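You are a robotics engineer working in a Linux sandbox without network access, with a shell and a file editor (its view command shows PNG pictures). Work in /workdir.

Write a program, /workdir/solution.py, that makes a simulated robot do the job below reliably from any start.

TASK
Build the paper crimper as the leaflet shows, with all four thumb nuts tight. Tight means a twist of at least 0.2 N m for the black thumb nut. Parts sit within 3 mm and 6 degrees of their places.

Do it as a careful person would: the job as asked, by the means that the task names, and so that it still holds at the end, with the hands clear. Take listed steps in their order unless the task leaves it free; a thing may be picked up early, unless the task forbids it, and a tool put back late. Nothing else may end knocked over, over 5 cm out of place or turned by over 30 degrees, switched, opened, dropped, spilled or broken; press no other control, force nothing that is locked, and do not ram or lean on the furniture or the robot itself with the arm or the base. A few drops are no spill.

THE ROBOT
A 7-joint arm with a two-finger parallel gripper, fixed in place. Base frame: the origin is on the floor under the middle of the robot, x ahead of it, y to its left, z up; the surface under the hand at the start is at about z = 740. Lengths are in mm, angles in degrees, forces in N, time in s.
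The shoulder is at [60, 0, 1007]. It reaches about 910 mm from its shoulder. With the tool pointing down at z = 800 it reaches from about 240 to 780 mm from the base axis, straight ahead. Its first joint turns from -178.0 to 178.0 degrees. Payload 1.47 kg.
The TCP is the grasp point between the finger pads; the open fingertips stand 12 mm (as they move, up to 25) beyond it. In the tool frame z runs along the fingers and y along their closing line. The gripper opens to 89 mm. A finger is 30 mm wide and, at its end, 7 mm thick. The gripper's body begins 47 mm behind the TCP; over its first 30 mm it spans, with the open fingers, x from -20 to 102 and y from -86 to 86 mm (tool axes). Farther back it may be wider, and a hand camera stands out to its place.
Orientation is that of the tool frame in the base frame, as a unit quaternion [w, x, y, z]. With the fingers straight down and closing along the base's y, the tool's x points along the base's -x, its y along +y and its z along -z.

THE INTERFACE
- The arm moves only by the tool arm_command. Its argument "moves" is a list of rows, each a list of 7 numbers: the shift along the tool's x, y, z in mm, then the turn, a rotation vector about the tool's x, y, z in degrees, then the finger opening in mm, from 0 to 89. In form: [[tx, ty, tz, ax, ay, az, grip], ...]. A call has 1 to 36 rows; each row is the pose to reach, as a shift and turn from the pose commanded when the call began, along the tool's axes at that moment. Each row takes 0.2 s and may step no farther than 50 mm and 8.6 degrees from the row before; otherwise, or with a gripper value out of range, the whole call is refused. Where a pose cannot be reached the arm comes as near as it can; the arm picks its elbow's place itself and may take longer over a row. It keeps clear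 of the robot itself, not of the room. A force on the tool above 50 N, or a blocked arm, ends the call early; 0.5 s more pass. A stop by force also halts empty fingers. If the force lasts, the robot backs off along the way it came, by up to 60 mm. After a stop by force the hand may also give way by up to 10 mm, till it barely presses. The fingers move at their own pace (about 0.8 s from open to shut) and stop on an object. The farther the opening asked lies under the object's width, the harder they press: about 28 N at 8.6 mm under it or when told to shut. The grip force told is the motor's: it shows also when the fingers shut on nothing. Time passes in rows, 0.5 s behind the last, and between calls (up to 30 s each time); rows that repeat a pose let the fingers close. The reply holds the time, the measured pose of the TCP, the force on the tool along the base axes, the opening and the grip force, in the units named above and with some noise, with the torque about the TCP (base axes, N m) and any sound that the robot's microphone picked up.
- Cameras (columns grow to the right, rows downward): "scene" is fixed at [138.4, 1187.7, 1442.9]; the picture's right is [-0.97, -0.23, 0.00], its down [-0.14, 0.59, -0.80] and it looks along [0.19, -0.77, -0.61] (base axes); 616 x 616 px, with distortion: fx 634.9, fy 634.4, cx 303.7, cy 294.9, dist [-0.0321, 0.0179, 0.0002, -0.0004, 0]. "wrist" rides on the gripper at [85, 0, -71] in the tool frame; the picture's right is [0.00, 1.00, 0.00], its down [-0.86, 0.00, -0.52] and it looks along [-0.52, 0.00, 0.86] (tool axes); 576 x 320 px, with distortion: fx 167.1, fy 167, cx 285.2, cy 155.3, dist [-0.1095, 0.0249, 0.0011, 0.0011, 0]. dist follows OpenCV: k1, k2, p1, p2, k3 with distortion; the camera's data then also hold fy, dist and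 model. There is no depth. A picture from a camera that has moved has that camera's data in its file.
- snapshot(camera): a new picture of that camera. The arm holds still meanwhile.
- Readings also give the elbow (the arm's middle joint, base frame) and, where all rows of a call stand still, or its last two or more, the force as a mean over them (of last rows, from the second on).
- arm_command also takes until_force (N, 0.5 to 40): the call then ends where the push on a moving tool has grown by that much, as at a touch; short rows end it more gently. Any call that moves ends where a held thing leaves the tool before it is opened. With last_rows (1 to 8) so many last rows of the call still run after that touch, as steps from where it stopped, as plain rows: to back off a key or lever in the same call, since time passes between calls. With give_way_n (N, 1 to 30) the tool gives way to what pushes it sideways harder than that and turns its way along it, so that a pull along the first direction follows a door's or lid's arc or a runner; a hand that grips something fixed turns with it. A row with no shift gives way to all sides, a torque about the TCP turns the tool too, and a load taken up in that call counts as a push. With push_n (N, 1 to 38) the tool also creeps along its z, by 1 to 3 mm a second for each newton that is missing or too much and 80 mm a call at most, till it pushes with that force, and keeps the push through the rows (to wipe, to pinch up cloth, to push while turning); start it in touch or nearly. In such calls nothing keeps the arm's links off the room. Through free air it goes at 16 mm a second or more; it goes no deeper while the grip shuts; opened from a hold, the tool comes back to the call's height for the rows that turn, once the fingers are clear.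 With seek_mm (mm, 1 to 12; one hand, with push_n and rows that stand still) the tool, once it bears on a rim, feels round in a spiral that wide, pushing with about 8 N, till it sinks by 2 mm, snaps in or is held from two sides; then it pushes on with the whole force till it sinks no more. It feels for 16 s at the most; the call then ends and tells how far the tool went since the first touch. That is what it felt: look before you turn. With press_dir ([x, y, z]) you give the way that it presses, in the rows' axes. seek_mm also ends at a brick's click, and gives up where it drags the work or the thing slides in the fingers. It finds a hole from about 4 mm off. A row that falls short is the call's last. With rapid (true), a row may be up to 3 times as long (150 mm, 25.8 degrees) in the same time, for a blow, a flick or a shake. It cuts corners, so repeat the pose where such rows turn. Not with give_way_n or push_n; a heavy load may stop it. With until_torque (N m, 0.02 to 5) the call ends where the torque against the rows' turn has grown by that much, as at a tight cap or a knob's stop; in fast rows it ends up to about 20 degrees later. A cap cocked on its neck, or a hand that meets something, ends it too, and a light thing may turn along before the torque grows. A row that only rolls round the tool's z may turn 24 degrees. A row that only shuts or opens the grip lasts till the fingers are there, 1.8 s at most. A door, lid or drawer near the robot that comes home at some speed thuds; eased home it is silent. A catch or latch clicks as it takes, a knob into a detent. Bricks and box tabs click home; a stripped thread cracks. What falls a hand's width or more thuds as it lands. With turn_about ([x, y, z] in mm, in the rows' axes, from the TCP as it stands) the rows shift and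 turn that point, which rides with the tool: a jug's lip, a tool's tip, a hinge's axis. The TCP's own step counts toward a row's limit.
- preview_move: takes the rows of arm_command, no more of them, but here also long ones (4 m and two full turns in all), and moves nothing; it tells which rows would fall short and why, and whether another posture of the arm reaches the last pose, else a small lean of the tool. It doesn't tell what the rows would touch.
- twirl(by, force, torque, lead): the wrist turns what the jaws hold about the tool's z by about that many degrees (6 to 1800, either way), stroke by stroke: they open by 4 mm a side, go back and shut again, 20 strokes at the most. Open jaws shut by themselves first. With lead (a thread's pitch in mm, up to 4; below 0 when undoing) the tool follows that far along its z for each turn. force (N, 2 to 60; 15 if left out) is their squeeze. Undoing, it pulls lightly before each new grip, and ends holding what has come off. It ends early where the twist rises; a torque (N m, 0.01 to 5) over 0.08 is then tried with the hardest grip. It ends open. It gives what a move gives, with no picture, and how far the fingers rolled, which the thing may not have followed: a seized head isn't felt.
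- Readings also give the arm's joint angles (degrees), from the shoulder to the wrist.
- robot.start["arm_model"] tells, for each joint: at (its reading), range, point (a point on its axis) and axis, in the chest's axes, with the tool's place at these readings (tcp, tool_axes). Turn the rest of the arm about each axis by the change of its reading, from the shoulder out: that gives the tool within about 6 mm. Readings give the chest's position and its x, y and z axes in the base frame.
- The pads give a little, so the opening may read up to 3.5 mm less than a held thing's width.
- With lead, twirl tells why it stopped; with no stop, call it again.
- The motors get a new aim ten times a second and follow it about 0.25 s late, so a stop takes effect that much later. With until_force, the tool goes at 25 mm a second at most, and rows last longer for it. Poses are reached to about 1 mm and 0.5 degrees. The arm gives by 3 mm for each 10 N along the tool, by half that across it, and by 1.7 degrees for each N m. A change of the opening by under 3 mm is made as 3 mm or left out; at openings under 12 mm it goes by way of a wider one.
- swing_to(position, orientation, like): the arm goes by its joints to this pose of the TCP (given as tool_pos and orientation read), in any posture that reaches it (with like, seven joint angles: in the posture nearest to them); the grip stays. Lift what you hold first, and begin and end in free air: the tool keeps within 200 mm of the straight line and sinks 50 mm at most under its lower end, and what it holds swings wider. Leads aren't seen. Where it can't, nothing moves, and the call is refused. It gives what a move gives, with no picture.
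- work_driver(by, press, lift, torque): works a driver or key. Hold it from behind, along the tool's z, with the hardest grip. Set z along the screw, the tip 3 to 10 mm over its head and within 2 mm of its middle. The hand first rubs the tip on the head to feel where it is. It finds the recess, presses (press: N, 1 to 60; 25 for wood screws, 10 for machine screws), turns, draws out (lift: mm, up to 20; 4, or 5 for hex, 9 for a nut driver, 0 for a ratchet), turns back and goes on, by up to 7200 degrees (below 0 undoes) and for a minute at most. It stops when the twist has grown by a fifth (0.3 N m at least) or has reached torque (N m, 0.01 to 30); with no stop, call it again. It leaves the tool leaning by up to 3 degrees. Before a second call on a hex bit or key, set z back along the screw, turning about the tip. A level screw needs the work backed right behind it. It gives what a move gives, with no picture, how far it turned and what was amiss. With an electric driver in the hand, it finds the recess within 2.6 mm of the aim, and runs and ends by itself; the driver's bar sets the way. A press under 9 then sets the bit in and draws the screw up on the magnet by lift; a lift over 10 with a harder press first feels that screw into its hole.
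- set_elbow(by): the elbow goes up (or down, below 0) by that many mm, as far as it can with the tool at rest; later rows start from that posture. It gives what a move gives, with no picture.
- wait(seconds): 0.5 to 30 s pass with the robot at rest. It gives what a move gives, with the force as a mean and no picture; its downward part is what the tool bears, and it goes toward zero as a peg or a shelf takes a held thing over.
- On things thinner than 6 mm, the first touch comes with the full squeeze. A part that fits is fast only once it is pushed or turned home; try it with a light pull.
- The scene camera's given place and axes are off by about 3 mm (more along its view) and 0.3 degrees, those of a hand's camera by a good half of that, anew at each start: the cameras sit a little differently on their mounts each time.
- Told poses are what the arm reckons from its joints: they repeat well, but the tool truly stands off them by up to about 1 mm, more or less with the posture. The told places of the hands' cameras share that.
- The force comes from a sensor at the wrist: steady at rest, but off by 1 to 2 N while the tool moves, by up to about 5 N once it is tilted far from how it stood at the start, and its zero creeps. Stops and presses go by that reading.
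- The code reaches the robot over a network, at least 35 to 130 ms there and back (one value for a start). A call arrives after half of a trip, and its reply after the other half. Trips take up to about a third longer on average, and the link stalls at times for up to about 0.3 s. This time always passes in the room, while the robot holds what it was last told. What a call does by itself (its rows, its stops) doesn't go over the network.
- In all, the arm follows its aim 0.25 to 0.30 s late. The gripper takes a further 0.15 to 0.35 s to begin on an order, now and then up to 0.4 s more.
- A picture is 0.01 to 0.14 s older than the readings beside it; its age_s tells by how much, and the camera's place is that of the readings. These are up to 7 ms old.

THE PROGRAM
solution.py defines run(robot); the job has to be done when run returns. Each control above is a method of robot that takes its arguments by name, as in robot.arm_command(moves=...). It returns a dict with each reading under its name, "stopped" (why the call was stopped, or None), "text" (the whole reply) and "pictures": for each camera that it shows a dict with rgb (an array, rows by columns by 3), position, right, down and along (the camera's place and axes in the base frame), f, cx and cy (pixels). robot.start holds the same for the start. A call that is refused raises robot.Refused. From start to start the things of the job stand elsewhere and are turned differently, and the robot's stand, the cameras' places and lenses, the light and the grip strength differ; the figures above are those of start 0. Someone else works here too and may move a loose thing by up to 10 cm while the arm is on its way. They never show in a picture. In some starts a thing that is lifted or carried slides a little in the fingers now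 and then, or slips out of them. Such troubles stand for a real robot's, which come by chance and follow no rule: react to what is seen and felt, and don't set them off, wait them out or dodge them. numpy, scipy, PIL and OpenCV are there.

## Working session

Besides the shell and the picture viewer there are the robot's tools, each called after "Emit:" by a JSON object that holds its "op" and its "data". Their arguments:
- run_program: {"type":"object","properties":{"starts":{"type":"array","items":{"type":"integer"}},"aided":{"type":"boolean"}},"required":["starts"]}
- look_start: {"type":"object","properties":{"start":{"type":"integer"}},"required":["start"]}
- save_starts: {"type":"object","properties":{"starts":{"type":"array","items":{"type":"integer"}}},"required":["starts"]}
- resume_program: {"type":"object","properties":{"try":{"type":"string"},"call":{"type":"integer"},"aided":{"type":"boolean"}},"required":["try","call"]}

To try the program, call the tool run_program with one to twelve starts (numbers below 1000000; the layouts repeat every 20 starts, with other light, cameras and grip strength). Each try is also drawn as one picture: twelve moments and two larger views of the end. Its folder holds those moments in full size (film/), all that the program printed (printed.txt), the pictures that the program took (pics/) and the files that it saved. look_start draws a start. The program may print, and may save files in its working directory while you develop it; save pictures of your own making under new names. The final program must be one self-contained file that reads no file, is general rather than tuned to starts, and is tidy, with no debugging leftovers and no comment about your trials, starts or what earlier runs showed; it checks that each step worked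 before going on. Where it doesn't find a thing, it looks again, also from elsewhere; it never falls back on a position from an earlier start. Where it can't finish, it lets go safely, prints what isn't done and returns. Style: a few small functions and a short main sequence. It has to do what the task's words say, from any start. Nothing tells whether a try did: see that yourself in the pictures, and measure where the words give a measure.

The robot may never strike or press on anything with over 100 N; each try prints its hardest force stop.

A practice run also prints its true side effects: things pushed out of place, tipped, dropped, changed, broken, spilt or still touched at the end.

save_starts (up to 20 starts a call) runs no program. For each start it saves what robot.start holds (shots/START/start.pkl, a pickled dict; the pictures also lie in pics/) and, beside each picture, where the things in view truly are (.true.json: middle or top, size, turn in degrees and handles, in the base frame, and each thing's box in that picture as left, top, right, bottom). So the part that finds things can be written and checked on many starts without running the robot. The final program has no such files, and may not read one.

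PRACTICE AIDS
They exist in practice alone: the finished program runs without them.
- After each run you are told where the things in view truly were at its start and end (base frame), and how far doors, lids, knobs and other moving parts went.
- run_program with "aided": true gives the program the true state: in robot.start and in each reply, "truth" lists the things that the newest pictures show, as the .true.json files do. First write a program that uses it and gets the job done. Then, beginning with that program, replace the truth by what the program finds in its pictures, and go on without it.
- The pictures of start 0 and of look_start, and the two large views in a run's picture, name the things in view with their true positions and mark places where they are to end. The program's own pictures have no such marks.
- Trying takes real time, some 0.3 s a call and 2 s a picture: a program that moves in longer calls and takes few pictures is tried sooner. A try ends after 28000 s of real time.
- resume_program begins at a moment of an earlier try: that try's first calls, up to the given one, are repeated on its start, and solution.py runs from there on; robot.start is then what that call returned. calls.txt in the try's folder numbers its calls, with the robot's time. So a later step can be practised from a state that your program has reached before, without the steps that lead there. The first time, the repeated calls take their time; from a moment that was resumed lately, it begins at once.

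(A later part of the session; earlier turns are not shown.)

```bash
cd /workdir; cat src/a_geometry.py src/b_vision.py src/c_models.py
```

```text
import contextlib
import functools
import itertools
import operator
from dataclasses import dataclass

import cv2
import numpy as np
from scipy.spatial.transform import Rotation


# ---------------------------------------------------------------- poses and shapes

def pose(shift=(0, 0, 0), turn=(0, 0, 0)):
    """A 4x4 pose from a shift in mm and a rotation vector in degrees."""
    T = np.eye(4)
    T[:3, :3] = Rotation.from_rotvec(np.array(turn, float), degrees=True).as_matrix()
    T[:3, 3] = shift
    return T


def flat(x, y, z, yaw=0.0):
    return pose((x, y, z), (0, 0, yaw))


def twist(T):
    """The shift and the rotation vector of a pose, as six numbers."""
    return np.r_[T[:3, 3], Rotation.from_matrix(T[:3, :3]).as_rotvec(degrees=True)]


def apply(T, points):
    return np.asarray(points, float) @ T[:3, :3].T + T[:3, 3]


def heading(v):
    return np.degrees(np.arctan2(v[1], v[0]))


def wrap(angle, period=360.0):
    return (angle + period / 2) % period - period / 2


def unit(v):
    return v / np.maximum(np.linalg.norm(v, axis=-1, keepdims=True), 1e-9)


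inv = np.linalg.inv
norm = np.linalg.norm
first = operator.itemgetter(0)


class Prism:
    """A convex prism over an anticlockwise outline, with points sampled on its edges and faces."""

    def __init__(self, outline, z0, z1, place=np.eye(4), smooth=False, paint=None):
        a = np.array(outline, float)
        b = np.roll(a, -1, 0)
        self.paint = paint
        out = unit(np.c_[(b - a)[:, 1], (a - b)[:, 0], np.zeros(len(a))])
        up = np.array([0, 0, 1.0])
        self.normals = np.vstack([out, up, -up]) @ place[:3, :3].T
        self.offsets = np.r_[(out[:, :2] * a).sum(1), z1, -z0] + self.normals @ place[:3, 3]
        edges, faces = [], []
        for i in range(len(a)):
            lines = [(np.r_[a[i], z1], np.r_[b[i], z1], up, False), (np.r_[a[i], z0], np.r_[b[i], z0], -up, False),
                     (np.r_[a[i], z0], np.r_[a[i], z1], out[i - 1], smooth)]
            for p, q, other, soft in lines:
                for s in spread(norm(q - p), 1.5) if norm(q - p) > 0.2 else []:
                    edges.append(np.r_[p + s * (q - p), unit(q - p), out[i], other, soft])
            for s, t in itertools.product(spread(norm(b[i] - a[i]), 4), spread(z1 - z0, 4)):
                faces.append(np.r_[a[i] + s * (b[i] - a[i]), z0 + t * (z1 - z0), out[i]])
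        low, size = a.min(0), np.ptp(a, axis=0)
        for st in itertools.product(spread(size[0], 4), spread(size[1], 4)):
            p = low + st * size
            if (((p - a) * out[:, :2]).sum(1) < 0).all():
                faces += [np.r_[p, z1, up], np.r_[p, z0, -up]]
        self.edges, self.faces = np.array(edges), np.array(faces)
        for table in (self.edges, self.faces):
            table[:, :3] = apply(place, table[:, :3])
            for k in range(3, table.shape[1] - 2, 3):
                table[:, k:k + 3] = table[:, k:k + 3] @ place[:3, :3].T

    def distance(self, points):
        return (points @ self.normals.T - self.offsets).max(-1)

    def hides(self, points, eye):
        """Whether the prism lies between each of the points and the eye."""
        outside = points @ self.normals.T - self.offsets + 0.02
        closing = (points - eye) @ self.normals.T
        cross = outside / np.where(np.abs(closing) < 1e-9, 1e-9, closing)
        enter = np.where(closing > -1e-9, cross, 0).max(1)
        leave = np.where(closing > -1e-9, 1, cross).min(1)
        return enter < leave


def spread(length, step):
    """Evenly spread fractions of a length, about one for each step."""
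    n = max(1, round(length / step))
    return (np.arange(n) + 0.5) / n


def box(x0, x1, y0, y1, z0, z1, **kw):
    return Prism([(x0, y0), (x1, y0), (x1, y1), (x0, y1)], z0, z1, **kw)


def circle(radius, n):
    angles = np.arange(n) * 2 * np.pi / n
    return radius * np.c_[np.cos(angles), np.sin(angles), np.zeros(n)]


def cylinder(radius, z0, z1, x=0, y=0, **kw):
    return Prism(circle(radius, 24 if radius < 10 else 48)[:, :2] + (x, y), z0, z1, smooth=True, **kw)


def hole(radius, z, x=0, y=0):
    return cylinder(radius, z + 0.06, z + 0.08, x, y)


class Shape:
    """A thing as a union of prisms."""

    def __init__(self, *prisms):
        self.prisms = prisms
        edges, faces, paints = [], [], []
        for prism in prisms:
            others = [p for p in prisms if p is not prism]
            edges.append(prism.edges[self.distance(prism.edges[:, :3], others) > 0.03])
            faces.append(prism.faces[self.distance(prism.faces[:, :3], others) > 0.1])
            paints += [prism.paint] * len(faces[-1])
        self.edges, self.faces, self.paints = np.vstack(edges), np.vstack(faces), np.array(paints)
        self.radius = norm(self.edges[:, :3], axis=1).max()

    def distance(self, points, prisms=None):
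        prisms = self.prisms if prisms is None else prisms
        return np.min([p.distance(points) for p in prisms] + [np.full(len(points), np.inf)], axis=0)

    def hides(self, points, eye):
        return np.any([p.hides(points, eye) for p in self.prisms], axis=0)

    def outline(self, eye):
        """The edge points, with their tangents, that are seen from the eye."""
        e = self.edges
        one, other = [((eye - e[:, :3]) * e[:, k:k + 3]).sum(1) > 0 for k in (6, 9)]
        e = e[np.where(e[:, 12] > 0, one ^ other, one | other)]
        e = e[~self.hides(e[:, :3], eye)]
        return e[:, :3], e[:, 3:6]


# ---------------------------------------------------------------- pictures

class View:
    """A picture freed of its distortion, with its camera's pose and the shapes that are known to block its sight."""

    def __init__(self, picture, camera, blockers=()):
        self.camera, self.blockers = camera, list(blockers)
        size = np.array(picture['rgb'].shape[1::-1])
        self.focal, self.middle = picture['f'], size / 2 + 40
        lens = np.array([[self.focal, 0, picture['cx']], [0, picture.get('fy', self.focal), picture['cy']], [0, 0, 1]])
        ideal = np.array([[self.focal, 0, self.middle[0]], [0, self.focal, self.middle[1]], [0, 0, 1]])
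        dist = np.array(picture.get('dist', np.zeros(5)), float)
        source = cv2.initUndistortRectifyMap(lens, dist, None, ideal, (size + 80).tolist(), cv2.CV_32FC2)[0]
        self.rgb = sample(picture['rgb'].astype(np.float32), source).clip(0)
        self.covered = np.pad(((source > 3) & (source < size - 4)).all(-1)[1:-1, 1:-1], 1).astype(np.float32)

    @property
    def eye(self):
        return self.camera[:3, 3]

    def project(self, points):
        q = (points - self.eye) @ self.camera[:3, :3]
        return np.clip(q[..., :2] / np.maximum(q[..., 2:], 1e-3), -150, 150) * self.focal + self.middle

    def sees(self, points):
        seen = sample(self.covered, self.project(points)[None])[0] > 0.5
        for shape, T in self.blockers:
            back = inv(T)
            seen[seen] = ~shape.hides(apply(back, points[seen]), apply(back, self.eye))
        return seen


def sample(image, uv):
    if not uv.size:
        return np.zeros(uv.shape[:2] + image.shape[2:])
    return cv2.remap(image, uv.astype(np.float32), None, cv2.INTER_CUBIC, borderMode=cv2.BORDER_REPLICATE)


def clear_edges(view, shape, T):
    """The edge points of a shape that are seen and stand apart, with their places and normals in the picture."""
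    points, tangents = shape.outline(apply(inv(T), view.eye))
    uv = view.project(apply(T, points))
    along = unit(view.project(apply(T, points + 0.1 * tangents)) - uv)
    across = along[:, ::-1] * [1, -1]
    sideways, lengthways = (np.abs((uv * v).sum(1)[:, None] - v @ uv.T) for v in (across, along))
    crowded = ((lengthways < 1.2) & (sideways > 0.35) & (sideways < 2.6)).any(1)
    keep = view.sees(apply(T, points)) & ~crowded
    return points[keep], uv[keep], across[keep]


def match_edges(view, shape, T, reach):
    """Model edge points, their normals in the picture, where the picture's edge lies and how sharp it is."""
    points, uv, across = clear_edges(view, shape, T)
    steps = np.arange(-reach - 1, reach + 1.01, 0.25)
    line, along = uv[:, None] + steps[:, None] * across[:, None], across[:, None, ::-1] * [1, -1]
    profile = np.mean([sample(view.rgb, line + s * along) for s in (-0.8, 0, 0.8)], axis=0)
    slope = norm(profile[:, 6:] - profile[:, :-6], axis=-1)
    mid, steps = slope[:, 1:-1], steps[4:-4]
    peak = (mid >= slope[:, :-2]) & (mid > slope[:, 2:])
    best = (peak * np.sqrt(mid) * np.exp(-0.5 * (steps / reach) ** 2)).argmax(1)
    rows = np.arange(len(best))
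    before, top, after = (slope[rows, best + k] for k in range(3))
    offset = steps[best] + 0.25 * np.clip(0.5 * (before - after) / np.minimum(before - 2 * top + after, -1e-6), -1, 1)
    sharpness = peak[rows, best] * np.clip((top - 4) / (8 + 0.12 * profile.mean(-1).min(1)), 0, 1)
    return points, across, uv + offset[:, None] * across, sharpness


def solve(misfit, x, sigma, scale):
    """Robust Gauss-Newton steps on misfit(x), in pixels with weights, under a prior of zero mean."""
    for _ in range(3):
        r, weight = misfit(x)
        J = np.array([(misfit(x + 0.01 * e)[0] - r) / 0.01 for e in np.eye(len(x))]).T
        w = weight / (1 + (r / scale) ** 2) ** 2 / scale ** 2 / 4
        prior = 1 / np.square(sigma)
        x = x - np.linalg.solve(J.T @ (J * w[:, None]) + np.diag(prior), J.T @ (w * r) + prior * x)
    return x


def edge_misfit(views, matches, T):
    errors = [((view.project(apply(T, p)) - uv) * n).sum(1) for view, (p, n, uv, _) in zip(views, matches)]
    return np.concatenate(errors), np.concatenate([m[3] for m in matches])


def agreement(errors, weights):
    return (weights * (np.abs(errors) < 0.6)).sum() / max(len(errors), 10)


def refine(views, shape, T, sigma, frame):
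    """The share of edges that agree, and the pose near T that fits them best; sigma holds in the frame."""
    x = np.zeros(6)

    def moved(x):
        return frame @ pose(x[:3], x[3:]) @ inv(frame) @ T
    for reach in (3, 2, 1.5):
        matches = [match_edges(view, shape, moved(x), reach) for view in views]
        x = solve(lambda x: edge_misfit(views, matches, moved(x)), x, sigma, reach / 3)
    return agreement(*edge_misfit(views, matches, moved(x))), moved(x)


def search(view, shape, T, sigma, frame):
    """The two poses on a grid round T whose outlines lie best on the picture's edges."""
    coarse = max(1, sigma[0] / 7.5)
    smooth = coarse * cv2.GaussianBlur(np.log(view.rgb + 15), (0, 0), 0.8 * coarse)
    slopes = cv2.Sobel(smooth, -1, 1, 0), cv2.Sobel(smooth, -1, 0, 1)
    steps = coarse * np.repeat([1.5, np.degrees(2 / shape.radius)], 3)
    axes = [step * np.arange(-n, n + 1) for step, n in zip(steps, (2.5 * np.array(sigma) / steps).astype(int))]
    shifts, found = np.array(list(itertools.product(*axes[:3]))) @ frame[:3, :3].T, []
    for turn in itertools.product(*axes[3:]):
        U = frame @ pose(turn=turn) @ inv(frame) @ T
        points, _, across = (a[::2] for a in clear_edges(view, shape, U))
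        uv = view.project(apply(U, points) + shifts[:, None])
        strength = norm(sample(slopes[0], uv) * across[:, :1] + sample(slopes[1], uv) * across[:, 1:], axis=-1)
        score = np.minimum(strength, 0.8).sum(1) / max(len(points), 10)
        found.append((score.max(), pose(shifts[score.argmax()]) @ U))
    return [U for _, U in sorted(found, key=first, reverse=True)[:2]]


def locate(view, shape, T, sigma, frame=None):
    """As refine, but also from starts as far off as sigma allows."""
    frame = T if frame is None else frame
    return max((refine([view], shape, U, sigma, frame) for U in [T] + search(view, shape, T, sigma, frame)), key=first)


# ---------------------------------------------------------------- the kit and the hand

TABLE = 740.3
PLATE = 14.0
ROD_TOP = 131.5
RODS = [(x, y) for y in (-68, 68) for x in (-26, 26)]
ALONG_Y = pose(turn=(-90, 0, 0))
SIDE, END, OVER = (90, 0, 0), (0, 90, 0), (180, 0, 0)


def side_block(height, paint, notch_below, notch_above):
    below, above = 5.2 * notch_below, height - 5.2 * notch_above
    half = [(37, 0), (37, height), *[(5.7, height)] * notch_above, (3, above), (3, below), *[(5.7, 0)] * notch_below]
    return Shape(*[Prism(half, -11, 11, place=flat(0, 0, 0, yaw) @ pose(turn=SIDE), paint=paint) for yaw in (0, 180)],
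                 box(-3, 3, -11, 11, below, above, paint=paint), *[hole(3.7, z, x) for z in (-0.14, height) for x in (-26, 26)])


def roller(*knob):
    return Shape(cylinder(15, -55, 55, place=ALONG_Y, paint='grey'), cylinder(5, -82, 82, place=ALONG_Y), *knob)


@dataclass(frozen=True, eq=False)
class Kind:
    """A kind of part: its widths across y and x, how high the fingertips take it, the turn about z after
    which it looks the same (0 if it is round), and the turns in which it may come to lie when it falls."""
    name: str
    shape: Shape
    widths: tuple
    tip: float
    period: float
    tumbles: tuple = ()

    @property
    def paint(self):
        return self.shape.prisms[0].paint

    @property
    def lies(self):
        """Its poses over the table; the first is the one in which it is laid out."""
        if self in ROLLERS:
            return [pose((0, 0, height)) for height in (25, 16, 33)]
        return [np.eye(4)] + [lying(self.shape, pose(turn=turn)) for turn in self.tumbles]


def lying(shape, turned):
    """The pose in which a shape, so turned, lies on the plane z = 0 with its middle over the origin."""
    points = apply(turned, shape.edges[:, :3])
    return pose(-(points.min(0) + points.max(0) * [1, 1, 0]) / [2, 2, 1]) @ turned


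BLACK = Kind('black side block', side_block(26, 'black', False, True), (22, 74), 17, 180, (SIDE, END, OVER))
WHITE = Kind('white side block', side_block(31, 'grey', True, True), (22, 74), 22, 180, (SIDE, END))
TEAL = Kind('teal side block', side_block(28, 'teal', True, False), (22, 74), 19, 180, (SIDE, END, OVER))
KNOB = Kind('knob roller', roller(cylinder(18.3, -103, -89, place=ALONG_Y, paint='red')), (None, 30), -8, 360)
PLAIN = Kind('plain roller', roller(), (None, 30), -8, 180)
FEED = Kind('feed block', Shape(box(-35, 35, -22, 22, 0, 40, paint='wood'), box(-35, 35, 22, 26, 0, 45, paint='wood'),
                                box(-35, 35, -26, -22, 0, 45, paint='wood')), (52, 70), 22, 180, (SIDE, END, OVER))
BUFFER = Kind('yellow buffer', Shape(cylinder(9, 0, 14, paint='yellow'), hole(3.6, 14), hole(3.6, -0.14)), (18, 18), 3, 0, (SIDE,))
BRIDGE = Kind('crimper bridge', Shape(box(-13, 13, -57, 57, 0, 8, paint='grey'), box(-37, 37, 57, 79, 0, 9, paint='grey'),
                                      box(-37, 37, -79, -57, 0, 9, paint='grey'), *[hole(3.9, 9, *rod) for rod in RODS]),
              (None, 26), 2, 180)
NUT = Kind('black thumb nut', Shape(cylinder(12.25, 4, 15, paint='black'), cylinder(7, 0, 4), hole(3, 15), hole(3, -0.14)),
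           (24.5, 24.5), 4, 0, (SIDE, OVER))
BASE = Kind('base', Shape(box(-95, 95, -110, 110, 0, 11.6, paint='navy'), *[cylinder(2.9, 11.6, ROD_TOP - 1, *rod) for rod in RODS]),
            (), 0, 180)
KINDS = [BRIDGE, KNOB, PLAIN, FEED, WHITE, TEAL, BLACK, NUT, BUFFER]
ROLLERS = (KNOB, PLAIN)

REST = Shape(box(-17, 17, -76, 76, -25, -20), box(-17, 17, 62, 76, -20, 2), box(-17, 17, -76, -62, -20, 2))
LEAFLET = Shape(Prism([(0, -3), (265, 180), (0, 250)], -215, 215, place=pose(turn=-120 * unit(np.ones(3)))))
STEPS = ([(BLACK, (0, y, PLATE)) for y in (-68, 68)] + [(KNOB, (0, 0, PLATE + 26))] +
         [(WHITE, (0, y, PLATE + 26)) for y in (-68, 68)] + [(PLAIN, (0, 0, PLATE + 57))] +
         [(TEAL, (0, y, PLATE + 57)) for y in (-68, 68)] + [(FEED, (x, 0, PLATE)) for x in (55, -55)] +
         [(BUFFER, (*rod, PLATE + 85)) for rod in RODS] + [(BRIDGE, (0, 0, PLATE + 99))] +
         [(NUT, (*rod, PLATE + 108)) for rod in RODS])

SHOULDER = np.array([60.0, 0.0, 1007.0])
MOUNT = pose((85.1, 0.2, -70.3), (0, -31.15, 0)) @ pose(turn=(0, 0, 90))
DOWN = pose(turn=(180, 0, 0))


def fingertip(gap):
    """How far the fingertips stand beyond the TCP."""
    return np.sqrt(55 ** 2 - (gap / 2 - 9) ** 2) - 30


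@functools.lru_cache
def hand(gap, pad=0.0, whole=True):
    """The gripper at this opening, in the tool frame, grown by pad; the whole includes the camera and the wrist."""
    tip, inner = fingertip(gap), gap / 2
    spans = [(-28, 28, -52, 52, -150, -47), (-54, -28, -17, 17, -117, -81)]
    spans += [(74, 110, -13, 13, -100, -65), (-55, 55, -55, 55, -300, -150)] * whole
    for side in (1, -1):
        for half, thick, z0, z1 in [(15, 7, tip - 10, tip), (15, 14, tip - 42, tip - 10), (15, 22, -60, tip - 42),
                                    (7, 42 + (89 - gap) / 7, -75, tip - 55)]:
            spans.append((-half, half, *sorted([side * inner, side * (inner + thick)]), z0, z1))
    return Shape(*[box(*(np.array(span) + pad * np.array([-1, 1] * 3))) for span in spans])
```

```bash
cd /workdir; cat src/d_arm.py src/e_find.py
```

```text
# ---------------------------------------------------------------- the arm

REACH = 643.0


class Arm:
    """Moves the tool to poses in the base frame and takes calibrated pictures."""

    def __init__(self, robot):
        self.robot, self.mount, self.grip, self.bias = robot, MOUNT, 89.0, np.array([-0.7, 0, 0])
        self.take(robot.start)

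    def take(self, reply, aim=None):
        """Notes a reply. The joints move in small steps, so the aim is only drawn part way to the measured pose."""
        w, x, y, z = reply['orientation']
        self.reply, self.gap = reply, reply['finger_gap']
        self.pose = pose(reply['tool_pos'], Rotation.from_quat([x, y, z, w]).as_rotvec(degrees=True))
        self.aim = self.pose
        if aim is not None:
            if reply['stopped']:
                aim = pose((0, 0, self.pose[2, 3] - aim[2, 3])) @ aim
            off = twist(inv(aim) @ self.pose)
            if norm(off[:3]) < 2.5 and norm(off[3:]) < 1:
                self.aim = aim @ pose(*np.split(off * (0.2 if norm(reply['force']) < 3.5 else 0), 2))
        return reply['stopped']

    def follow(self, path, **options):
        """Goes through the poses, one for each row; returns whether it got to the last."""
        for k in range(0, len(path), 36):
            rows = [[*map(float, twist(inv(self.aim) @ T)), float(self.grip)] for T in path[k:k + 36]]
            if self.take(self.robot.arm_command(moves=rows, **options), path[k:k + 36][-1]):
                return False
        return norm((self.pose - path[-1])[:3, 3]) < 4

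    def move(self, target, step=30, **options):
        return self.follow(line(self.aim, target, step), **options)

    def shift(self, by, step=30, **options):
        return self.move(pose(by) @ self.aim, step, **options)

    def travel(self, target, height):
        """Goes up to a height, across, and down to the target; returns whether it got there."""
        start, end = [within_reach(T, max(height, T[2, 3])) for T in (self.aim, target)]
        self.follow(line(self.aim, start, 25) + [within_reach(T, T[2, 3]) for T in line(start, end, 40)])
        if self.reply['stopped']:
            return False
        self.raise_elbow()
        return self.move(target, 20)

    def raise_elbow(self):
        """Brings the elbow back over the line from shoulder to hand, from which it drifts."""
        joints = list(self.reply['joint angles'])
        if abs(joints[2]) > 20:
            joints[0], joints[2], joints[4] = heading(self.aim[:3, 3] - SHOULDER), 0, 0
            x, y, z, w = Rotation.from_matrix(self.aim[:3, :3]).as_quat().tolist()
            with contextlib.suppress(self.robot.Refused):
                self.take(self.robot.swing_to(position=self.aim[:3, 3].tolist(), orientation=[w, x, y, z], like=joints), self.aim)

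        self.grip = opening
        self.follow([self.aim] * 2)

    def look(self):
        picture = self.robot.snapshot(camera='wrist')['pictures']['wrist']
        self.pose = camera_pose(picture) @ inv(MOUNT)
        return View(picture, self.pose @ self.mount, [(hand(round(self.gap), 1.2, whole=False), self.pose)])


def camera_pose(picture):
    axes = Rotation.from_matrix(np.array([picture['right'], picture['down'], picture['along']]).T)
    return pose(picture['position'], axes.as_rotvec(degrees=True))


def wrist_roll(T):
    """The hand camera's heading from the arm's own, which is nearly the last joint's angle."""
    return wrap(heading(T[:3, 0]) - heading(T[:3, 3] - SHOULDER))


def stretch(T):
    """How far the wrist stands from the shoulder."""
    flange = T[:3, 3] - 247 * T[:3, 2] - SHOULDER
    along = flange @ T[:3, 2]
    return np.hypot(along, norm(flange - along * T[:3, 2]) - 76)


def reachable(T):
    return 160 < stretch(T) < REACH and abs(wrist_roll(T)) < 150


def within_reach(T, height):
    """The pose at this height, drawn in or pushed out till the arm reaches it with ease."""
    T = pose((0, 0, height - T[2, 3])) @ T
    outward = unit((T[:3, 3] - SHOULDER) * [1, 1, 0])
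    while stretch(T) > REACH - 3 and norm((T[:3, 3] - SHOULDER)[:2]) > 400:
        T = pose(-4 * outward) @ T
    while norm((T[:3, 3] - 247 * T[:3, 2] - SHOULDER)[:2]) < 230:
        T = pose(4 * outward) @ T
    return T


def line(start, end, step):
    """Poses from start to end on a straight line, rolling the way that the wrist allows."""
    turn = wrist_roll(end) - wrist_roll(start) + wrap(heading(end[:3, 3] - SHOULDER) - heading(start[:3, 3] - SHOULDER))
    rest = twist(inv(flat(0, 0, 0, turn) @ start) @ end)[3:]
    shift = end[:3, 3] - start[:3, 3]
    n = int(max(1, np.ceil(norm(shift) / step), np.ceil((abs(turn) + norm(rest)) / 8)))
    path = []
    for s in np.arange(1, n + 1) / n:
        path.append(flat(0, 0, 0, s * turn) @ start @ pose(turn=s * rest))
        path[-1][:3, 3] = start[:3, 3] + s * shift
    return path


# ---------------------------------------------------------------- finding things on the table

CELL = 2.0
ON_TABLE = (5, 5, 0.01, 0.01, 0.01, 4)


def hull(points):
    return cv2.convexHull(np.round(points * 8).astype(np.int32))


def fill(image, view, prism, T, value):
    points = apply(T, prism.edges[:, :3])
    points = points[(points - view.eye) @ view.camera[:3, 2] > 5]
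    if len(points):
        cv2.fillConvexPoly(image, hull(view.project(points)), int(value), shift=3)


def tints(view, spots):
    """The logarithms of the picture's red, green and blue over the usual colour at these spots."""
    colour = np.median(sample(view.rgb, view.project(spots[view.sees(spots)])[None])[0], axis=0)
    return cv2.split(np.log((cv2.GaussianBlur(view.rgb, (0, 0), 0.6) + 2) / (colour + 2)))


def paint_masks(view, table):
    """Where the picture shows each paint, judged against the colour of the table round a pose on it."""
    free = view.covered.astype(np.uint8)
    for shape, T in view.blockers:
        for prism in shape.prisms:
            fill(free, view, prism, T, 0)
    r, g, b = tints(view, apply(table, np.mgrid[-200:181:20, -600:601:20, :1].reshape(3, -1).T))
    red, blue, cool, dark = r - g, b - g, b - r, g < np.log(0.56)
    plain = np.abs(red) < 0.35
    masks = {'navy': dark & plain & (cool > 0.29), 'black': dark & plain & (cool > -0.15) & (cool < 0.36),
             'grey': ~dark & plain & (cool > 0.075), 'wood': plain & (cool < -0.17) & (blue > -0.45),
             'yellow': plain & (blue < -0.38), 'teal': red < -0.4, 'red': red > 0.4, 'table': ~dark & (np.abs(cool) < 0.075)}
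    return {paint: (mask * free).astype(np.float32) for paint, mask in masks.items()}


def templates(shape, ground, lie, eye, level, half):
    """Weights for the paints of a shape that lies so on this ground, as the eye sees it on the plane z = level."""
    def draw(points):
        points = apply(ground @ lie, points)
        seen = eye[:2] + (points[:, :2] - eye[:2]) * ((eye[2] - level) / (eye[2] - points[:, 2:]))
        return cv2.fillConvexPoly(np.zeros((2 * half + 1,) * 2, np.uint8), hull((seen - ground[:2, 3]) / CELL + half), 1, shift=3)
    whole, tops = 0, {}
    for prism in (p for p in shape.prisms if p.paint):
        whole = whole | draw(prism.edges[:, :3])
        upward = prism.faces[prism.faces[:, 3:] @ lie[2, :3] > 0.5, :3]
        tops[prism.paint] = tops.get(prism.paint, 0) | draw(upward)
    ring = cv2.dilate(whole, np.ones((7, 7))) - whole
    weights = {paint: top / top.sum() / len(tops) for paint, top in tops.items()}
    main = shape.prisms[0].paint
    weights[main] = weights[main] - ring / ring.sum()
    return {paint: w.astype(np.float32) for paint, w in weights.items()}


def candidates(view, masks, kind, lie, area):
    """Scores and places on the table, within area(points), at which the paints match a kind that lies so."""
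    painted = kind.shape.faces[kind.shape.paints != None]  # noqa: E711
    body = apply(lie, painted[:, :3])
    level = TABLE + body[:, 2].max()
    half = int((norm(body[:, :2], axis=1).max() + body[:, 2].max() + 12) / CELL)
    span = min(1.5 * (view.eye[2] - level), 1100) + half * CELL
    centre = view.eye[:2] + view.camera[:2, 2] * min(view.eye[2] - level, 900)
    xs, ys = (np.arange(c - span, c + span, CELL) for c in centre)
    grid = np.stack([*np.meshgrid(xs, ys), np.full((len(ys), len(xs)), level)], -1)
    uv = view.project(grid).astype(np.float32)
    maps = {p: cv2.remap(masks[p], uv, None, cv2.INTER_LINEAR) for p in set(kind.shape.paints) - {None}}
    blobs = ((maps[kind.paint] > 0.5) & area(grid)).astype(np.uint8)
    top_cells = (painted[:, 3:] @ lie[2, :3] > 0.5).sum() * (3 / CELL) ** 2
    yaws = np.arange(0, max(kind.period, 1) if abs(lie[2, 2]) > 0.5 else 180, np.clip(300 / half, 4, 10))
    found = []
    for x, y, w, h, cells in cv2.connectedComponentsWithStats(blobs)[2][1:]:
        if cells < 0.5 * top_cells:
            continue
        window = np.s_[y:y + h + 2 * half, x:x + w + 2 * half]
        crops = {p: cv2.copyMakeBorder(m, *[half] * 4, cv2.BORDER_CONSTANT)[window] for p, m in maps.items()}
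        matches = []
        for yaw in yaws:
            ground = flat(xs[x + w // 2], ys[y + h // 2], TABLE, yaw)
            score = sum(cv2.matchTemplate(crops[p], weights, cv2.TM_CCORR)
                        for p, weights in templates(kind.shape, ground, lie, view.eye, level, half).items())
            i, j = np.unravel_index(score.argmax(), score.shape)
            matches.append((score[i, j], flat(xs[x + j], ys[y + i], TABLE, yaw)))
        found.append(max(matches, key=first))
    return sorted(found, key=first, reverse=True)
```

```bash
cd /workdir; cat src/f_bench.py src/f_perch.py
```

```text
# ---------------------------------------------------------------- what is known of the bench

NEAR = 300.0
UNSURE = 1000.0


class Trouble(Exception):
    """A step cannot be done."""


@dataclass(eq=False)
class Part:
    """A part with its pose, the way it lies, and a doubt that grows with the distance it was seen from."""
    kind: Kind
    pose: np.ndarray
    lie: np.ndarray = None
    doubt: float = NEAR


def separation(shape, T, other, U):
    """About the least distance between two shapes, up to 30; below zero where they overlap."""
    least = 30.0
    for a, b, there in ((shape, other, inv(U) @ T), (other, shape, inv(T) @ U)):
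        points = apply(there, a.faces[:, :3])
        least = b.distance(points[norm(points, axis=1) < b.radius + 30]).min(initial=least)
    return least


def overlap(a, b):
    """Whether two loose parts would take up the same piece of the table."""
    shares = []
    for one, other in ((a, b), (b, a)):
        points = apply(one.pose, one.kind.shape.faces[::5, :3])
        points[:, 2] = apply(other.pose, other.kind.shape.faces[:, :3].mean(0))[2]
        shares.append((other.kind.shape.distance(apply(inv(other.pose), points)) < 0.5).mean())
    return max(shares) > 0.12


def in_line(eye, a, b):
    """Whether the line of sight over the top of part b goes through part a."""
    points = apply(b.pose, b.kind.shape.faces[:, :3])
    beyond = 2 * points[points[:, 2] > points[:, 2].max() - 1].mean(0, keepdims=True) - eye
    return a.kind.shape.hides(apply(inv(a.pose), beyond), apply(inv(a.pose), eye))[0]


def measure(view, part, fallen):
    """The quality of fit and the part as this view shows it; a fallen part may lean on something."""
    shape, ground = part.kind.shape, part.pose @ inv(part.lie)
    quality, T = locate(view, shape, part.pose, ON_TABLE, ground)
    if fallen:
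        sigma = (2, 2, 3, 4, 0.01, 2) if part.kind in ROLLERS else (2, 2, 3, 6, 6, 2)
        leaning = refine([view], shape, refine([view], shape, T, sigma, ground)[1], sigma, ground)
        quality, T = max((quality, T), (leaning[0] - 0.1, leaning[1]), key=first)
    return quality, Part(part.kind, T, part.lie, max(norm(T[:3, 3] - view.eye), NEAR))


def sightings(view, masks, kind, area, fallen):
    """The parts of a kind that the view shows on the table, the best fitting first."""
    shape, found = kind.shape, []
    for lie in kind.lies if fallen else kind.lies[:1]:
        tops = apply(lie, shape.faces[shape.faces[:, 3:] @ lie[2, :3] > 0.5, :3]) * [1.2, 1.1, 1]
        for score, ground in candidates(view, masks, kind, lie, area):
            round_it = view.project(apply(ground, circle(shape.radius + 12, 24)))
            if (score < (0.66 if fallen or kind in ROLLERS else 0.78) or view.sees(apply(ground, tops)).mean() < 0.92 or
                    sample(masks['table'], round_it[None]).mean() < 0.35):
                continue
            ways = [ground @ flat(0, 0, 0, yaw) @ lie for yaw in ((0, 180) if abs(lie[2, 2]) < 0.5 else (0,))]
            quality, part = max((measure(view, Part(kind, T, lie), fallen) for T in ways), key=first)
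            if quality > 0.5:
                found.append((quality, part))
            elif part.doubt > NEAR:
                found.append((quality, Part(kind, ground @ lie, lie, part.doubt + UNSURE)))
    return [part for _, part in sorted(found, key=first, reverse=True)]


class Bench:
    """The base, the parts built onto it (in its frame), and the loose things as last seen."""

    def __init__(self, base, leaflet):
        self.base, self.table, self.leaflet = base, base, leaflet
        self.built, self.loose, self.rests, self.misses, self.fallen = [], [], {}, [], set()
        spots = apply(base, np.mgrid[-150:101:25, -500:501:25, :1].reshape(3, -1).T)
        self.spots = spots[np.abs(norm((spots - SHOULDER)[:, :2], axis=1) - 520) < 140]
        self.bare = np.zeros(len(self.spots))

    @property
    def seat(self):
        """Where the next part belongs, in the base's frame."""
        return pose(STEPS[len(self.built)][1])

    def assembly(self):
        return [(BASE.shape, self.base)] + [(p.kind.shape, self.base @ p.pose) for p in self.built]

    def obstacles(self, near=None, but=None):
        loose = [(REST, T) for T in self.rests.values()] + [(p.kind.shape, p.pose) for p in self.loose if p is not but]
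        return [(shape, T) for shape, T in self.assembly() + [(LEAFLET, self.leaflet)] + loose
                if near is None or norm((T - near)[:2, 3]) < shape.radius + 260]

    def scan(self, view):
        """Notes the bare table and the loose parts that the view shows, and returns the parts."""
        view.blockers += self.assembly() + [(LEAFLET, self.leaflet)]
        masks, seen = paint_masks(view, self.table), []
        patches = self.spots[:, None] + np.vstack([circle(20, 6), circle(45, 14)])
        self.bare = np.maximum(self.bare, sample(masks['table'], view.project(patches)).mean(1))

        def area(points):
            x, y, _ = np.moveaxis(apply(inv(self.table), points), -1, 0)
            steep = norm(points[..., :2] - view.eye[:2], axis=-1) < 1.5 * (view.eye[2] - TABLE)
            return steep & (x > -245) & (x < 400) & (np.abs(y) < 700) & (norm(points[..., :2], axis=-1) > 170)

        def outranks(old, new):
            larger = old.kind.paint == new.kind.paint and KINDS.index(old.kind) < KINDS.index(new.kind)
            return old in seen or old.doubt < new.doubt or (larger and new.doubt > NEAR)
        for kind in KINDS:
            if any(k is kind for k, _ in STEPS[len(self.built):]):
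                for part in sightings(view, masks, kind, area, kind in self.fallen):
                    clash = [p for p in self.loose if overlap(p, part) or (p in seen and in_line(view.eye, p, part))]
                    if not any(outranks(p, part) for p in clash):
                        seen.append(part)
                        self.loose = [p for p in self.loose if p not in clash] + [part]
                        if kind in ROLLERS and kind not in self.fallen and part.doubt < UNSURE:
                            self.rests[kind] = part.pose
        return seen

    def forget(self, part):
        self.loose = [p for p in self.loose if p is not part]

    def lacks(self, kind):
        """Whether fewer loose parts of a kind are known than are still needed."""
        return sum(p.kind is kind and p.doubt < UNSURE for p in self.loose) < sum(k is kind for k, _ in STEPS[len(self.built):])

    def likeliest(self, kind, spot):
        """The loose part of a kind that is surest, was missed least often and lies nearest."""
        def cost(part):
            at = part.pose[:2, 3]
            return (part.doubt > UNSURE) * 1500 + sum(norm(at - miss) < 25 for miss in self.misses) * 1000 + norm(at - spot[:2])
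        return min((p for p in self.loose if p.kind is kind), key=cost, default=None)


def find_base(arm):
    """The rough pose of the base, with its x pointing away from the robot."""
    for attempt in range(4):
        picture = arm.robot.snapshot(camera='scene')['pictures']['scene']
        for view in (View(picture, camera_pose(picture)), arm.look()):
            middle = view.eye + view.camera[:3, 2] * (TABLE - view.eye[2]) / view.camera[2, 2]
            masks = paint_masks(view, pose(middle))
            for score, T in candidates(view, masks, BASE, np.eye(4), lambda p: np.abs(norm(p[..., :2], axis=-1) - 550) < 350):
                if score > 0.7:
                    return T if T[:2, 0] @ T[:2, 3] > 0 else T @ flat(0, 0, 0, 180)
        arm.travel(pose(SHOULDER * [1, 1, 0]) @ flat(0, 0, 0, 60 - 40 * attempt) @ flat(400, 0, 1030, 120) @ DOWN, 1030)
    raise Trouble('the base was not found')


def orbit(arm, base, outward, height):
    """Views of the base from four sides."""
    views = []
    for roll, higher in [(135, 40), (45, 0), (-45, 40), (-135, 0)]:
        side = heading(base[:3, 3] - SHOULDER) + roll
        arm.travel(within_reach(flat(*base[:2, 3], 0, side) @ pose((outward, 0, 0)) @ DOWN, TABLE + height + higher), TABLE + height)
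        views.append(arm.look())
    return views


def calibrate(arm, base):
    """Fits the hand camera's mount to views of the base; returns the base's exact pose and the views."""
    views = orbit(arm, base, -25, 175)
    tools = [view.camera @ inv(MOUNT) for view in views]
    x = np.zeros(10)

    def placed(x):
        for view, tool in zip(views, tools):
            view.camera = tool @ MOUNT @ pose(x[4:7], x[7:])
        return base @ flat(*x[:4])
    for reach in (14, 8, 4, 2, 1.5):
        T = placed(x)
        matches = [match_edges(view, BASE.shape, T, reach) for view in views]
        x = solve(lambda x: edge_misfit(views, matches, placed(x)), x, (20, 20, 0.1, 5, 2, 2, 2, 0.4, 0.4, 0.4), reach / 3)
    if agreement(*edge_misfit(views, matches, placed(x))) < 0.3:
        raise Trouble('the base could not be measured')
    arm.mount = MOUNT @ pose(x[4:7], x[7:])
    return placed(x), views


def find_leaflet(base, views):
    """The pose of the leaflet behind the base: bare table shows just outside its foot and sides, and none inside."""
    foot, sides = [(0, y, 8) for y in range(-200, 201, 20)], [(0, y, z) for y in (-203, 203) for z in range(15, 90, 10)]
    leaning = pose(turn=(0, 35, 0))
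    inside = apply(leaning, foot + sides)
    outside = np.vstack([np.multiply(foot, (1, 1.07, 0)) - (9, 0, 0), apply(leaning, np.multiply(sides, (1, 1.07, 1)))])
    shifts = np.mgrid[120:270:3, -150:151:5, :1].reshape(3, -1).T
    tables, found = [paint_masks(view, base)['table'] for view in views], []
    for yaw in np.arange(-18, 19, 1.5):
        score = sum(sign * sample(table, view.project(apply(base, apply(flat(0, 0, 0, yaw), points) + shifts[:, None]))).mean(1)
                    for view, table in zip(views, tables) for sign, points in ((1, outside), (-1, inside)))
        found.append((score.max(), base @ flat(*shifts[score.argmax()], yaw)))
    return max(found, key=first)[1]


def survey(arm, bench, round_=0):
    """Looks over the table beside the base, from other places in each round."""
    arm.grip = 89
    for y in np.array([-380, -130, 130, 380]) + (0, 70, -70)[round_ % 3]:
        spot = apply(bench.table, (-60 + 30 * (round_ % 2), y, 0))
        side = min((heading(bench.table[:3, 0]) + k for k in (0, 180)), key=lambda a: abs(wrap(a - heading(spot - SHOULDER))))
        for lean in (0, 30):
            arm.travel(within_reach(flat(*spot, side) @ pose(turn=(0, -lean, 0)) @ DOWN, TABLE + 240), TABLE + 200)
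            bench.scan(arm.look())


# ---------------------------------------------------------------- finding a part that fell onto the base

def evidence(view, bench, kind):
    """For each pixel: 1 where a kind's paint shows that no known thing accounts for, -1 where plate or table shows."""
    masks, known = paint_masks(view, bench.table), np.zeros(view.covered.shape, np.uint8)
    r, g, b = tints(view, apply(bench.base, circle(1, 60) * (88, 100, 0) + (0, 0, PLATE)))
    dark, black = masks['navy'] + masks['black'] > 0, (b - r < -0.08) | (g < -0.75)
    masks.update(black=dark & black, navy=dark & ~black)
    paints = set(kind.shape.paints) - {None}
    for shape, T in bench.obstacles():
        for prism in (p for p in shape.prisms if len(p.faces) > 60):
            fill(known, view, prism, T, prism.paint is None or prism.paint in paints)
    unknown = sum(masks[paint] for paint in paints) * (1 - cv2.dilate(known, np.ones((3, 3))))
    return cv2.GaussianBlur(np.float32(unknown) - masks['navy'] - masks['table'], (0, 0), 0.8)


def covered(views, maps, shape, poses):
    """How much of the evidence the shape covers in each of the poses."""
    faces = shape.faces[::len(shape.faces) // 200 + 1]
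    points, normals = (faces[:, k:k + 3] @ poses[:, :3, :3].transpose(0, 2, 1) for k in (0, 3))
    points, score = points + poses[:, None, :3, 3], 0
    for view, weights in zip(views, maps):
        rays = view.eye - points
        score += (sample(weights, view.project(points)) * (normals * rays).sum(-1).clip(0) / norm(rays, axis=-1) ** 3).sum(1)
    return score


def guess_poses(views, maps, kind, base):
    """Poses over the base that cover the evidence well, climbed to from random ones round its warmest spots."""
    rng, middle = np.random.default_rng(), pose(kind.shape.faces[:, :3].mean(0))
    spots = apply(base, np.mgrid[-120:121:5, -135:136:5, PLATE:ROD_TOP + 25:5].reshape(3, -1).T)
    warmth = sum(sample(cv2.GaussianBlur(weights.clip(0), (0, 0), 2), view.project(spots).reshape(49, -1, 2)).ravel().clip(0) ** 0.5
                 for view, weights in zip(views, maps)) ** 6 + 1e-9
    lies = np.array([pose(turn=twist(lie)[3:]) @ inv(middle) for lie in kind.lies])[rng.integers(len(kind.lies), size=600)]
    grounds = np.array([flat(*spot, rng.uniform(0, 360)) for spot in rng.choice(spots, len(lies), p=warmth / warmth.sum())])
    scores = np.full(len(lies), -np.inf)
    for stride in np.geomspace(8, 0.7, 70):
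        trials = grounds.copy()
        trials[:, :3, 3] += rng.normal(0, stride, (len(lies), 3))
        turns = rng.normal(0, stride / kind.shape.radius, (len(lies), 3)) * [0.6, 0.6, 1.2]
        trials[:, :3, :3] = Rotation.from_rotvec(turns).as_matrix() @ trials[:, :3, :3]
        tried = covered(views, maps, kind.shape, trials @ lies) * (trials[:, 2, 2] > 0.6) * (2 + trials[:, 2, 2])
        grounds[tried > scores], scores = trials[tried > scores], np.maximum(scores, tried)
        best = np.argsort(-scores)[:int(0.955 * len(scores))]
        grounds, lies, scores = grounds[best], lies[best], scores[best]
    return grounds @ lies


def as_lying(kind, T):
    """The part at this pose, with the lie that is nearest to it."""
    axis = np.array((0, 1, 0) if kind in ROLLERS else (0, 0, 1))
    alike = [T @ pose(turn=angle * axis) for angle in range(0, 360, 5 if kind in ROLLERS else kind.period or 5)]
    return Part(kind, *max(itertools.product(alike, kind.lies), key=lambda c: c[0][2, :3] @ c[1][2, :3]))


def find_perched(views, bench, kind):
    """The quality of fit and the part of this kind that best explains what the views show on the base."""
    maps, found = [evidence(view, bench, kind) for view in views], []
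    for view in views:
        view.blockers += bench.assembly()
    for T in guess_poses(views, maps, kind, bench.base):
        if all(separation(kind.shape, T, *built) > -8 for built in bench.assembly()):
            for sigma in (4, 2):
                quality, T = refine(views, kind.shape, T, np.repeat([sigma, 2 * sigma], 3), T)
            found.append((quality, as_lying(kind, T)))
    return max(found, key=first, default=(0, None))
```

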